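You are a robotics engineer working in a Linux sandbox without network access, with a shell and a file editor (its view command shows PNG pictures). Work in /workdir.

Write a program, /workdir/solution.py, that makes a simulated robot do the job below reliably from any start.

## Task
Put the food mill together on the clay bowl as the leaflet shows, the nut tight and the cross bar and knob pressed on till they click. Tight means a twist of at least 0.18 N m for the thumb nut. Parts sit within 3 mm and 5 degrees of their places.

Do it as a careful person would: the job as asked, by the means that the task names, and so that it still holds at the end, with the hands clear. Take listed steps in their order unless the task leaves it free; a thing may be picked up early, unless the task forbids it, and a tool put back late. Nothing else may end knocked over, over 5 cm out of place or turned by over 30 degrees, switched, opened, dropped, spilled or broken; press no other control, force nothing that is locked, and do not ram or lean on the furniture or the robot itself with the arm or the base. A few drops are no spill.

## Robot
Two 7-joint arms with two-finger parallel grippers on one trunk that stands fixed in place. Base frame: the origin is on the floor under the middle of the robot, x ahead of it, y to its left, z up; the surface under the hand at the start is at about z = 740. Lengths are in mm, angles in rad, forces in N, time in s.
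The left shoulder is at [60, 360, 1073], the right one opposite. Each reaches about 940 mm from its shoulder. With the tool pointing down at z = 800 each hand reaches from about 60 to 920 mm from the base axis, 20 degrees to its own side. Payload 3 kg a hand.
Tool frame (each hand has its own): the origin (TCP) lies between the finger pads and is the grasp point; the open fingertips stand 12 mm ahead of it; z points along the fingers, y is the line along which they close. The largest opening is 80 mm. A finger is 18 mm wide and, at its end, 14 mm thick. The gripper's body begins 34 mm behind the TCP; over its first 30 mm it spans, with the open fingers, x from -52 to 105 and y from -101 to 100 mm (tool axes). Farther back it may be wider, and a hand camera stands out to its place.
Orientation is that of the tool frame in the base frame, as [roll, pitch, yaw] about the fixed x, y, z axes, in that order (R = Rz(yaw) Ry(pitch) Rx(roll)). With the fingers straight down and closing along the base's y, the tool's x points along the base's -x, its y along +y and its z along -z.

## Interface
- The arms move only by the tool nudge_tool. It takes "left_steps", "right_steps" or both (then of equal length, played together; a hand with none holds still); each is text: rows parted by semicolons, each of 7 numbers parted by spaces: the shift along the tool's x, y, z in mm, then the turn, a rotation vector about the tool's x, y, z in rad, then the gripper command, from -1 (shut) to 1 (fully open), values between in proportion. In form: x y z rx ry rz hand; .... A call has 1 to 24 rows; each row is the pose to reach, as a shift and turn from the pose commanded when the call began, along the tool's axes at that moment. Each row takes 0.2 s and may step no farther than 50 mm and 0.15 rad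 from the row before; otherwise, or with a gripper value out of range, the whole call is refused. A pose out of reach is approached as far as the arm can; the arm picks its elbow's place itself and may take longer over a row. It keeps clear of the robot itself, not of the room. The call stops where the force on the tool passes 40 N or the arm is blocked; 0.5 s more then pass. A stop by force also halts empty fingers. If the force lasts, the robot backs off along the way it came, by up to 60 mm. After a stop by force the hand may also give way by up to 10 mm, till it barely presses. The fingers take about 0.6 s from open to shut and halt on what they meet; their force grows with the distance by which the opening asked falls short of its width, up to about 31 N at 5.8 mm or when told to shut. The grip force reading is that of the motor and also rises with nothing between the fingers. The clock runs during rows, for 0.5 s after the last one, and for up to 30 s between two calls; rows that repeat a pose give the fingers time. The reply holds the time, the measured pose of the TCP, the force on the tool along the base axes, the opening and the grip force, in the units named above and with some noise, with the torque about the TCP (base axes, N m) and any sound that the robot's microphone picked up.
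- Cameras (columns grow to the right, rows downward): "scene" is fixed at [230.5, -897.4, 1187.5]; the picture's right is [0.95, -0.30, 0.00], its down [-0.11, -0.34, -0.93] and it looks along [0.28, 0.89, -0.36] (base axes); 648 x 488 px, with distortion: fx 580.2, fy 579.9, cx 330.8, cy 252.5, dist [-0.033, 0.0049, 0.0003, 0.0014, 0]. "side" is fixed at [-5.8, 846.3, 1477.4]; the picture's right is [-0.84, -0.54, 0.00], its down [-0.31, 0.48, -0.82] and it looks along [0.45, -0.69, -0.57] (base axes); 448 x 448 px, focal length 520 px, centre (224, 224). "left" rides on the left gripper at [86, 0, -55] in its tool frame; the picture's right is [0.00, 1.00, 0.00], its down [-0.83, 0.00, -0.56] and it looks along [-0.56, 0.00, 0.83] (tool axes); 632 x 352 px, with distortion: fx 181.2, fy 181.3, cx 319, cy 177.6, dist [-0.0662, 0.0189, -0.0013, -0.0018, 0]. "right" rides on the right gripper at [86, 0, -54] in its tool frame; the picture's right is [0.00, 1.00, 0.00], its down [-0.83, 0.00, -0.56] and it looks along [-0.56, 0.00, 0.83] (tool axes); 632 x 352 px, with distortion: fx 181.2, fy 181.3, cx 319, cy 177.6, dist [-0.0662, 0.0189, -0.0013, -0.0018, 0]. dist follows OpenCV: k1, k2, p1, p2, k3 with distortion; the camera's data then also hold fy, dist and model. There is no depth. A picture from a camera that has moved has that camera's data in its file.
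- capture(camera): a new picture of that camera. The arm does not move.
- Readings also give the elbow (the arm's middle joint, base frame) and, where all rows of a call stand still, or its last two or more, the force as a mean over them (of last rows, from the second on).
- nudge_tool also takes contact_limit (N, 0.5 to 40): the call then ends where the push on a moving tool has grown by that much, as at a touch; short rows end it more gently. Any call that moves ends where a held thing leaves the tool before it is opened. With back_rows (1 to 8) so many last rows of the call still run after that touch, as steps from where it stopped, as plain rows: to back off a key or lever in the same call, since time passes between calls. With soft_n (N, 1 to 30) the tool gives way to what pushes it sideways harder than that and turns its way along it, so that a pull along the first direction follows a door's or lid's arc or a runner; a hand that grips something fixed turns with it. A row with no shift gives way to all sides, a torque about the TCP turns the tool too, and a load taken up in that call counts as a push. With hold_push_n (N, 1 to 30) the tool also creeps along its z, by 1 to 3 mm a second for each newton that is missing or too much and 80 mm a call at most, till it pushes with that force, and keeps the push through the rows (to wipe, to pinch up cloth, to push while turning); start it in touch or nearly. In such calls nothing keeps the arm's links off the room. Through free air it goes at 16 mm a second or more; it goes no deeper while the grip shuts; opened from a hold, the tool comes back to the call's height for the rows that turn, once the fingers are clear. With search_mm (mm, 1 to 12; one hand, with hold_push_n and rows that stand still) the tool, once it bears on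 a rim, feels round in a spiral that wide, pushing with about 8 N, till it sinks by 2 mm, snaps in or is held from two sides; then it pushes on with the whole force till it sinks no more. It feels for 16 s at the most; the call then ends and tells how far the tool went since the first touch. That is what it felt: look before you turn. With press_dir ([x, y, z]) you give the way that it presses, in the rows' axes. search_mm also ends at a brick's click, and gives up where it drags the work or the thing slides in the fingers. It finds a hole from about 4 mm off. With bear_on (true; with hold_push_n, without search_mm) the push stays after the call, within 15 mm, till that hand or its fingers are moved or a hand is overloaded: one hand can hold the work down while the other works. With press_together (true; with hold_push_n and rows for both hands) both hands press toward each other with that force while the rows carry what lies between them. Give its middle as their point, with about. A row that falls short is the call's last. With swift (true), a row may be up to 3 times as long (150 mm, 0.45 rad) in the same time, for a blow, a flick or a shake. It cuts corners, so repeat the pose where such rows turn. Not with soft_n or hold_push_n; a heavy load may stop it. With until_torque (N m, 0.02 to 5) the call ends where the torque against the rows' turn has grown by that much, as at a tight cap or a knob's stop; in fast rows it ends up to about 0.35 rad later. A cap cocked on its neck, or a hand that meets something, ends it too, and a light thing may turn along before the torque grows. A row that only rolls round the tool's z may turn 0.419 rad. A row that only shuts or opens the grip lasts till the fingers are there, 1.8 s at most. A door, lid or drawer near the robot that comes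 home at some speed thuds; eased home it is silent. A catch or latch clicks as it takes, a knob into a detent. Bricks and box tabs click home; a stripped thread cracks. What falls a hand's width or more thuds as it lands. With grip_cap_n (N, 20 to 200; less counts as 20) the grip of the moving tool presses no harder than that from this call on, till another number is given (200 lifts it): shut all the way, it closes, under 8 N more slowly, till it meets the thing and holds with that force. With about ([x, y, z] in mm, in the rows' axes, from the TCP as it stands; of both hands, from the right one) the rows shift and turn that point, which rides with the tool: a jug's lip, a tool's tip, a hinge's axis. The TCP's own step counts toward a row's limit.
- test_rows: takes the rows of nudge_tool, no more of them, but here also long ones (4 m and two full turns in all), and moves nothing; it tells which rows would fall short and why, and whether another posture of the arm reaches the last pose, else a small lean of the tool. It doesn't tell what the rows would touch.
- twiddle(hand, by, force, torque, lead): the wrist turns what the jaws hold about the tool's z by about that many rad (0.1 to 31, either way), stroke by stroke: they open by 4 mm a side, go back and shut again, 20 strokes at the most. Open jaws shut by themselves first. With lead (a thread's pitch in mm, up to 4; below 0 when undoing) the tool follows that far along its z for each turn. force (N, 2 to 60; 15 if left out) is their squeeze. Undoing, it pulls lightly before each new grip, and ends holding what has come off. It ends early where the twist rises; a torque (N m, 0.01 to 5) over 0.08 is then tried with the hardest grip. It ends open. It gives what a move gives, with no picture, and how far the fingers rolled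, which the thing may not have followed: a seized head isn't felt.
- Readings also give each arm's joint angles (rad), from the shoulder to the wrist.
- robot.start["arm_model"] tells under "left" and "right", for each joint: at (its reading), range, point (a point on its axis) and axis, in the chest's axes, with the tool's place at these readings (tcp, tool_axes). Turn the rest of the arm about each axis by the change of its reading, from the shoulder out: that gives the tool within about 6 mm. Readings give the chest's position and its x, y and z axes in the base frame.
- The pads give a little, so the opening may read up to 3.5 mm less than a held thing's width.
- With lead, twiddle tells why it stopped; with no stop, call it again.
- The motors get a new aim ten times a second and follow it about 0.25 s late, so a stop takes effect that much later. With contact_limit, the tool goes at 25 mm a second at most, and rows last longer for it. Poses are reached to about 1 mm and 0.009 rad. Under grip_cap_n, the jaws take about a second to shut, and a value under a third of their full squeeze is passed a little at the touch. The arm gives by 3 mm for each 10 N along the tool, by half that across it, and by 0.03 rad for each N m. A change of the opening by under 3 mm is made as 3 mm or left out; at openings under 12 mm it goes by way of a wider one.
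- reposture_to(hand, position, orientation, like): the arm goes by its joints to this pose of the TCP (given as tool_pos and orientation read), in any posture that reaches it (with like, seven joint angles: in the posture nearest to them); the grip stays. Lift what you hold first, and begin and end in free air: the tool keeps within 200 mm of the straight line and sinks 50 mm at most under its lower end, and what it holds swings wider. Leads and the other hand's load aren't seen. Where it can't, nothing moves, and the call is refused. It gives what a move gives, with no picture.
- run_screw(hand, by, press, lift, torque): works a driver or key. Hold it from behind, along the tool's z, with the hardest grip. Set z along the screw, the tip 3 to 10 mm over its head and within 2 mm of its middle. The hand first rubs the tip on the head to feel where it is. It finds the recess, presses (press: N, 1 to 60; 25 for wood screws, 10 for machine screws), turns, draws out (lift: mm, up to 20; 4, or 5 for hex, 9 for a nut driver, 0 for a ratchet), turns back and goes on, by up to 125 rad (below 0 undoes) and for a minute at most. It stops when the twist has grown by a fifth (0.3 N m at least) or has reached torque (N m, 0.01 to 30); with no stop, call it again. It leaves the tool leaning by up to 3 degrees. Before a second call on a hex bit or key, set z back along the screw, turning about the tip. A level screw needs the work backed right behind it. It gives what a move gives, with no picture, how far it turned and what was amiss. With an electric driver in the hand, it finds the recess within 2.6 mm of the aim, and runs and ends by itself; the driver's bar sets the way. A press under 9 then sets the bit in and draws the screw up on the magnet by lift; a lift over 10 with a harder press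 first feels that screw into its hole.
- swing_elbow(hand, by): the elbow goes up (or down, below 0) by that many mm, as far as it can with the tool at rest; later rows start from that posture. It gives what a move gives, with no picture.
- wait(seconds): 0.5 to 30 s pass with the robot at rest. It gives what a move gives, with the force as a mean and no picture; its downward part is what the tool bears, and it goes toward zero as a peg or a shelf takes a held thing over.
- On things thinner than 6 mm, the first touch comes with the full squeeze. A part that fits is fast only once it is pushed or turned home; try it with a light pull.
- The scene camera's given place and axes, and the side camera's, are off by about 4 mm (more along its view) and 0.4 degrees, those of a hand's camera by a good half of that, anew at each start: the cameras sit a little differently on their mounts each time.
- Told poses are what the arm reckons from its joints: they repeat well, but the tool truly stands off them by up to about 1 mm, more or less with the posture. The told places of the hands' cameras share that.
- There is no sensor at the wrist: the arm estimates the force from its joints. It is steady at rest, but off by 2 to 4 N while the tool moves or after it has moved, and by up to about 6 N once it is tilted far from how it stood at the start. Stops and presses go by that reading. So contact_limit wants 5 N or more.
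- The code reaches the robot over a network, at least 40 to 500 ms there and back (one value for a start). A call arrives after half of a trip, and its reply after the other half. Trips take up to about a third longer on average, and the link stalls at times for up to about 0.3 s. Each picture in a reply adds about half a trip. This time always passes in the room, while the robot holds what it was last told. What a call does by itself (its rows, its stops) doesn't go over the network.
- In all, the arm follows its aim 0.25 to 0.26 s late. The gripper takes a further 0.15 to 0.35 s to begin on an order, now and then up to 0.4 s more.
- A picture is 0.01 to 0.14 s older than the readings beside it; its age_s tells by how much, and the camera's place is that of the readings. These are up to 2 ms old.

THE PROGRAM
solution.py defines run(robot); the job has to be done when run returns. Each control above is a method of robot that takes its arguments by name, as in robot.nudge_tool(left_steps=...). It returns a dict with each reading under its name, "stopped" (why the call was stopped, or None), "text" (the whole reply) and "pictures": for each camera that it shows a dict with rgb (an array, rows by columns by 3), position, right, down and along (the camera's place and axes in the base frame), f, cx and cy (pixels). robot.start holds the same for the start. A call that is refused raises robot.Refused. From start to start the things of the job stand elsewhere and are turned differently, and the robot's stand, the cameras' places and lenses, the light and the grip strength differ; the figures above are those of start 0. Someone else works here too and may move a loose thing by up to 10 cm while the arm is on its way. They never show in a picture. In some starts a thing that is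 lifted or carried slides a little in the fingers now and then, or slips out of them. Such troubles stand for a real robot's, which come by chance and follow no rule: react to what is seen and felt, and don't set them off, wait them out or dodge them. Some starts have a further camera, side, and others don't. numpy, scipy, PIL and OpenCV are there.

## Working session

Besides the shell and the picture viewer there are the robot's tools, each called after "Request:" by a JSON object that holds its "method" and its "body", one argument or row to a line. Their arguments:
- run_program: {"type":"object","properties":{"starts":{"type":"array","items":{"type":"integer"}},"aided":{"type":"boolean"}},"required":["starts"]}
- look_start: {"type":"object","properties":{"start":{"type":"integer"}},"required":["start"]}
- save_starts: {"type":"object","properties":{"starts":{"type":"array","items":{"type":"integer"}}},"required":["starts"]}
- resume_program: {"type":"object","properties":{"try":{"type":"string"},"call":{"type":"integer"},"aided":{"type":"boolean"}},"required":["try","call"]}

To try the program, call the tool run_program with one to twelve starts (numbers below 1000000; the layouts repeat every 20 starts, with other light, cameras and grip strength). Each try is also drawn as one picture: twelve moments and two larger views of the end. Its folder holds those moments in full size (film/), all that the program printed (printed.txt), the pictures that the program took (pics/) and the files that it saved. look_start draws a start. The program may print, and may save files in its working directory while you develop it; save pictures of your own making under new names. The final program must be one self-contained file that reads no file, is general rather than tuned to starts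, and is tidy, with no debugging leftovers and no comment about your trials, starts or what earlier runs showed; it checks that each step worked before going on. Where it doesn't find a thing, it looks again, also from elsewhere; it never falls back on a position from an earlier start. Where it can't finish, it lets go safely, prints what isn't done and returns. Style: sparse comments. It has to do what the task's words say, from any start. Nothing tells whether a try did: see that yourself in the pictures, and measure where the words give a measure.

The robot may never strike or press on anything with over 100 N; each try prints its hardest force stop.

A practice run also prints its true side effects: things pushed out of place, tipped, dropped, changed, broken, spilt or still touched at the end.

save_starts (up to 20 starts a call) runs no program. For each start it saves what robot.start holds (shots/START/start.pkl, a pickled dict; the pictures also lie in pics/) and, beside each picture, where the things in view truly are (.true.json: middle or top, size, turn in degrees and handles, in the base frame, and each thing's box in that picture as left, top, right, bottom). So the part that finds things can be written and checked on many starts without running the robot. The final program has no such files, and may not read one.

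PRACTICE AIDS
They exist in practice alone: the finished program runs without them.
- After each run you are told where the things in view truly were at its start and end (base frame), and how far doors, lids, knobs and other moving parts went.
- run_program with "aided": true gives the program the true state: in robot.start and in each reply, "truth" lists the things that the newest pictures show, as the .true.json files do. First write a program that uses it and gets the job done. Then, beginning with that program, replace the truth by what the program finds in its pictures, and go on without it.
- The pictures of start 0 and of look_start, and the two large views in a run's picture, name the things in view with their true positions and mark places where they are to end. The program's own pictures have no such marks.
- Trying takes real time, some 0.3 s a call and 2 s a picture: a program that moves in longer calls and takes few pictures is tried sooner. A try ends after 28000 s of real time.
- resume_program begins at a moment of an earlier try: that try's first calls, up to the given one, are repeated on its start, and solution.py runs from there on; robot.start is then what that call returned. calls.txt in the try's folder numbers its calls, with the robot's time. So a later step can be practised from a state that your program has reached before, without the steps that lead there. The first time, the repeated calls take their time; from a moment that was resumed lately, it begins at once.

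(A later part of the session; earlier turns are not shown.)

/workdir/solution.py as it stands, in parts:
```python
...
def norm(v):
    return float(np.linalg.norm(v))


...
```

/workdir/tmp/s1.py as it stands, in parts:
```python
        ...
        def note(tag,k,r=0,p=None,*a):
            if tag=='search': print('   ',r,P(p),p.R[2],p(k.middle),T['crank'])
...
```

View /workdir/runs/060_start121/film.png

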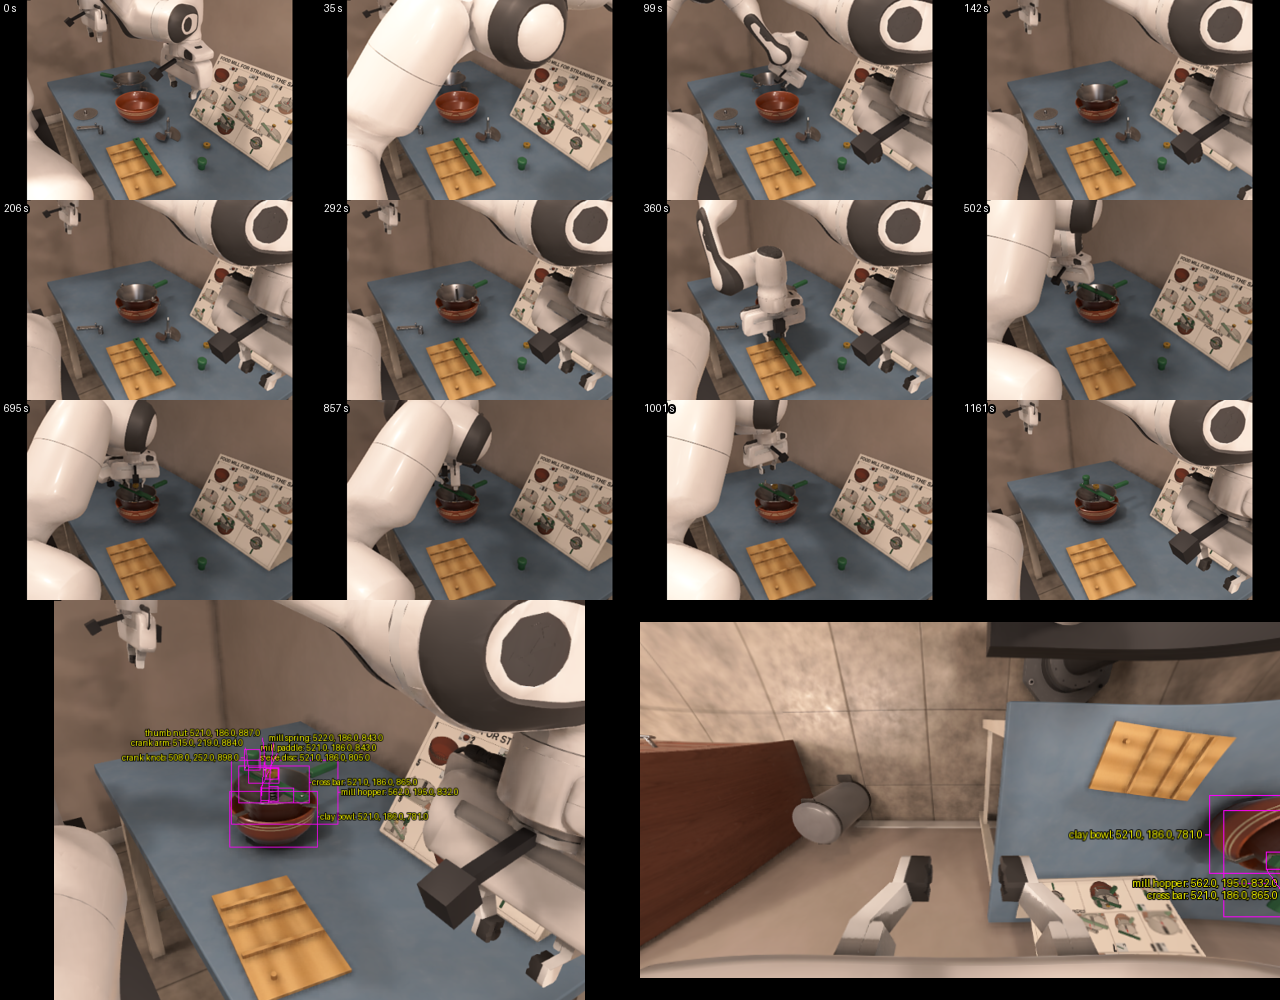

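View /workdir/runs/060_start123/film.png

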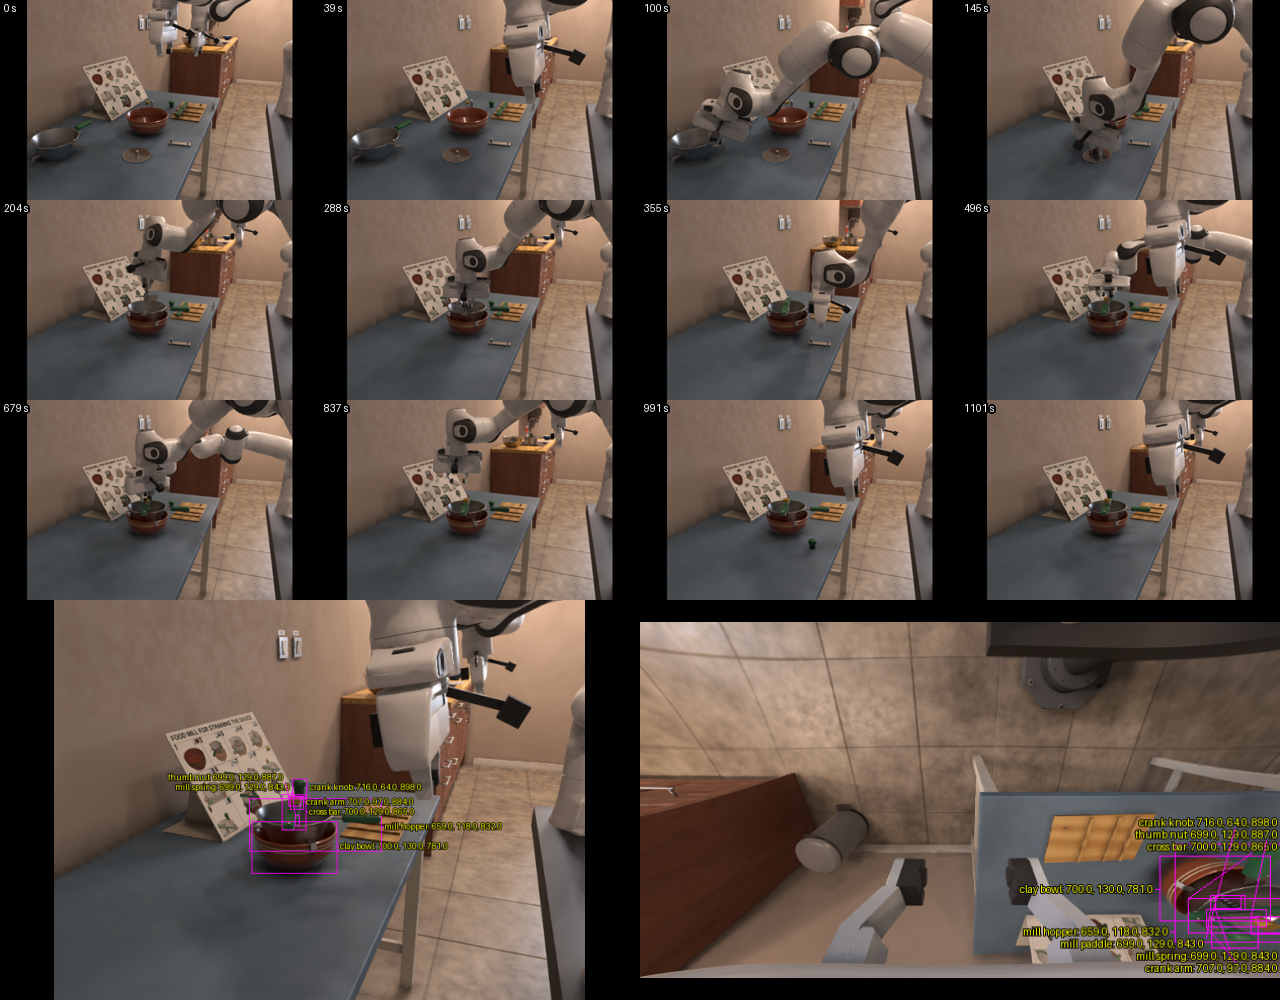

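View /workdir/runs/060_start124/film.png

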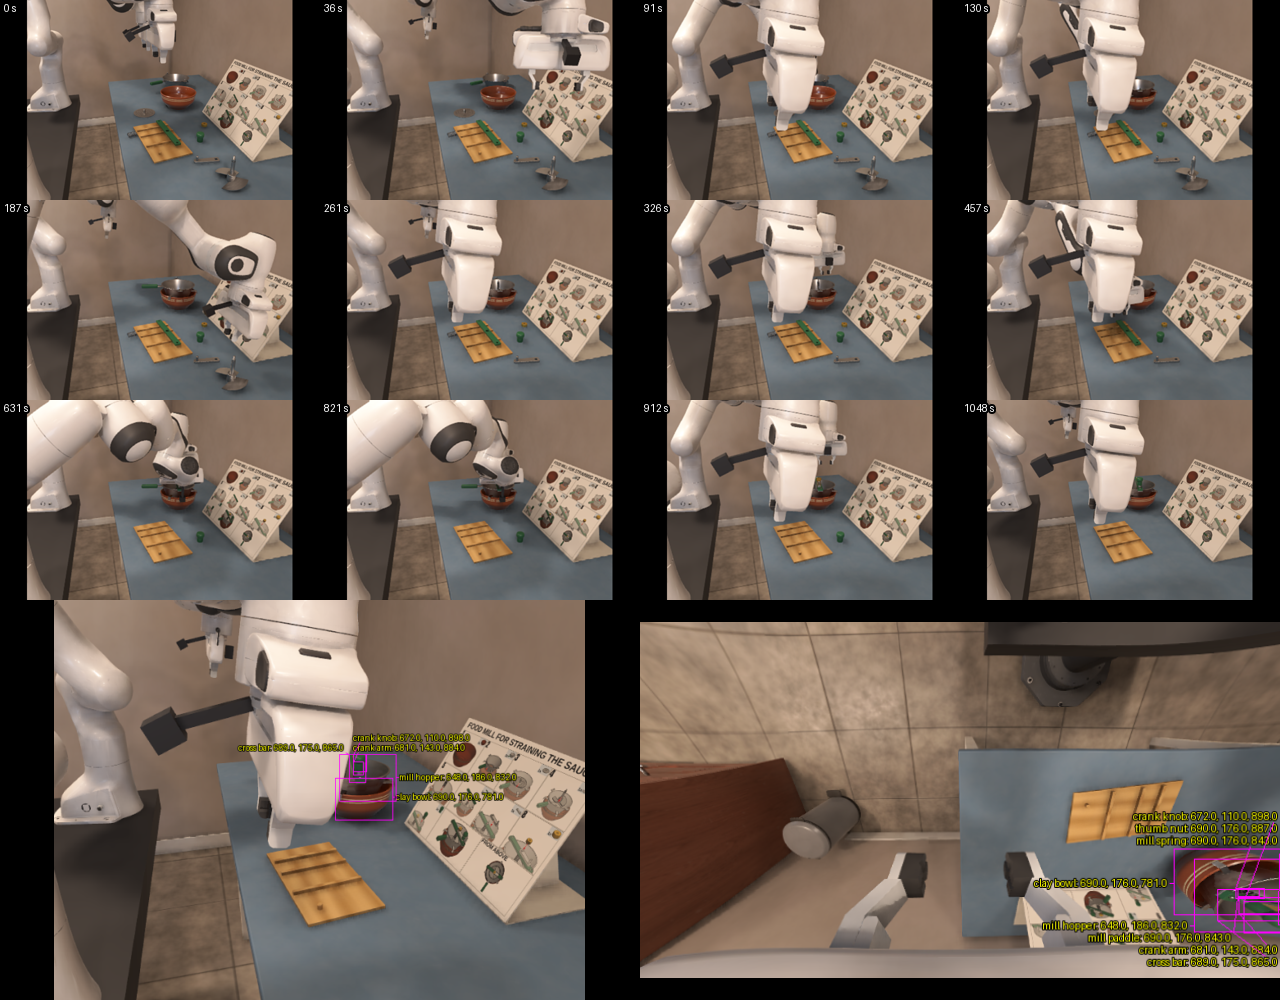

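```bash
cd /workdir && python3 - <<'E'
import numpy as np
# bowl, hopper, sieve, paddle, spring, crank, bar, nut, knob: x, y, yaw (true end states from the replies)
D={115:[(572,41,0),(613,53,106),(572,42,0),(572,42,-74),(571,42,0),(562,74,106),(572,41,-74),(572,42,0),(553,107,0)],
116:[(551,23,0),(593,23,90),(550,23,0),(550,23,-89),(550,23,0),(550,57,91),(551,23,-90),(550,23,0),(549,91,0)],
117:[(590,163,0),(548,164,-91),(591,162,0),(590,162,-93),(590,163,0),(589,129,-92),(590,163,-91),(590,162,0),(588,95,0)],
118:[(495,220,0),(454,210,-76),(496,220,0),(496,220,-77),(496,220,0),(504,187,-76),(495,220,-76),(496,220,0),(512,154,0)],
119:[(660,135,0),(617,134,-88),(660,135,0),(660,135,90),(660,136,0),(660,102,-89),(660,136,-88),(660,135,0),(661,68,0)],
120:[(462,95,0),(421,85,-77),(462,94,0),(462,94,-77),(462,95,0),(469,61,-77),(462,95,-77),(462,94,0),(477,28,0)],
121:[(521,186,0),(562,195,102),(521,186,0),(521,186,100),(522,186,0),(515,219,101),(521,186,-78),(521,186,0),(508,252,0)],
122:[(533,32,0),(573,20,74),(532,33,0),(532,33,72),(531,33,0),(542,65,73),(532,32,-106),(532,33,0),(552,97,0)],
123:[(700,130,0),(659,118,-75),(699,129,0),(699,129,-74),(699,129,0),(707,97,-75),(700,129,-75),(699,129,0),(716,64,0)],
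124:[(690,176,0),(648,186,-104),(690,176,0),(690,176,-105),(690,176,0),(681,143,-105),(689,175,-104),(690,176,0),(672,110,0)]}
w=lambda a,p:(a+p/2)%p-p/2
for s,v in D.items():
    v=np.array(v,float); b=v[0,:2]; a=np.radians(v[1,2]); x=np.array([np.cos(a),np.sin(a)]); y=np.array([-x[1],x[0]])
    ideal=[b,b-42.3*y,b,b,b,b+33.7*x,b,b,b+68*x]
    off=np.linalg.norm(v[:,:2]-ideal,axis=1)
    print(s,'worst offset %.1f mm'%off.max(),'bar %.0f'%w(v[6,2]-v[1,2],180),'crank/paddle %.0f'%w(v[5,2]-v[3,2],90),'crank/bar %.0f deg'%w(v[5,2]-v[1,2],360))
E
md5sum solution.py runs/059_start115/solution.py runs/060_start124/solution.py; grep -c "# dev\|note(\|log_call\|open(\|truth" solution.py; grep -n "#" solution.py
```

```text
115 worst offset 1.4 mm bar 0 crank/paddle 0 crank/bar 0 deg
116 worst offset 2.0 mm bar 0 crank/paddle 0 crank/bar 1 deg
117 worst offset 1.4 mm bar 0 crank/paddle 1 crank/bar -1 deg
118 worst offset 1.0 mm bar 0 crank/paddle 1 crank/bar 0 deg
119 worst offset 1.7 mm bar 0 crank/paddle 1 crank/bar -1 deg
120 worst offset 1.3 mm bar 0 crank/paddle 0 crank/bar 0 deg
121 worst offset 1.2 mm bar 0 crank/paddle 1 crank/bar -1 deg
122 worst offset 2.2 mm bar 0 crank/paddle 1 crank/bar -1 deg
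123 worst offset 1.8 mm bar 0 crank/paddle -1 crank/bar 0 deg
124 worst offset 1.5 mm bar 0 crank/paddle 0 crank/bar -1 deg
41b019ec67896a5de8cecda7d6782e84  solution.py
41b019ec67896a5de8cecda7d6782e84  runs/059_start115/solution.py
41b019ec67896a5de8cecda7d6782e84  runs/060_start124/solution.py
0
21:# ---------------------------------------------------------------- geometry
104:# ---------------------------------------------------------------- edge models
226:# ---------------------------------------------------------------- the things
417:# ---------------------------------------------------------------- pictures
724:# ---------------------------------------------------------------- arms
934:# ---------------------------------------------------------------- grips and clearance
1114:# ---------------------------------------------------------------- the scene
1352:# ---------------------------------------------------------------- screwing the nut on
1440:# ---------------------------------------------------------------- the job
1457:    # ---- getting about
1565:    # ---- planning
1746:    # ---- taking and placing
1942:    # ---- the nut
1990:    # ---- taking up play
2027:    # ---- when things go wrong
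2125:    # ---- the whole
```

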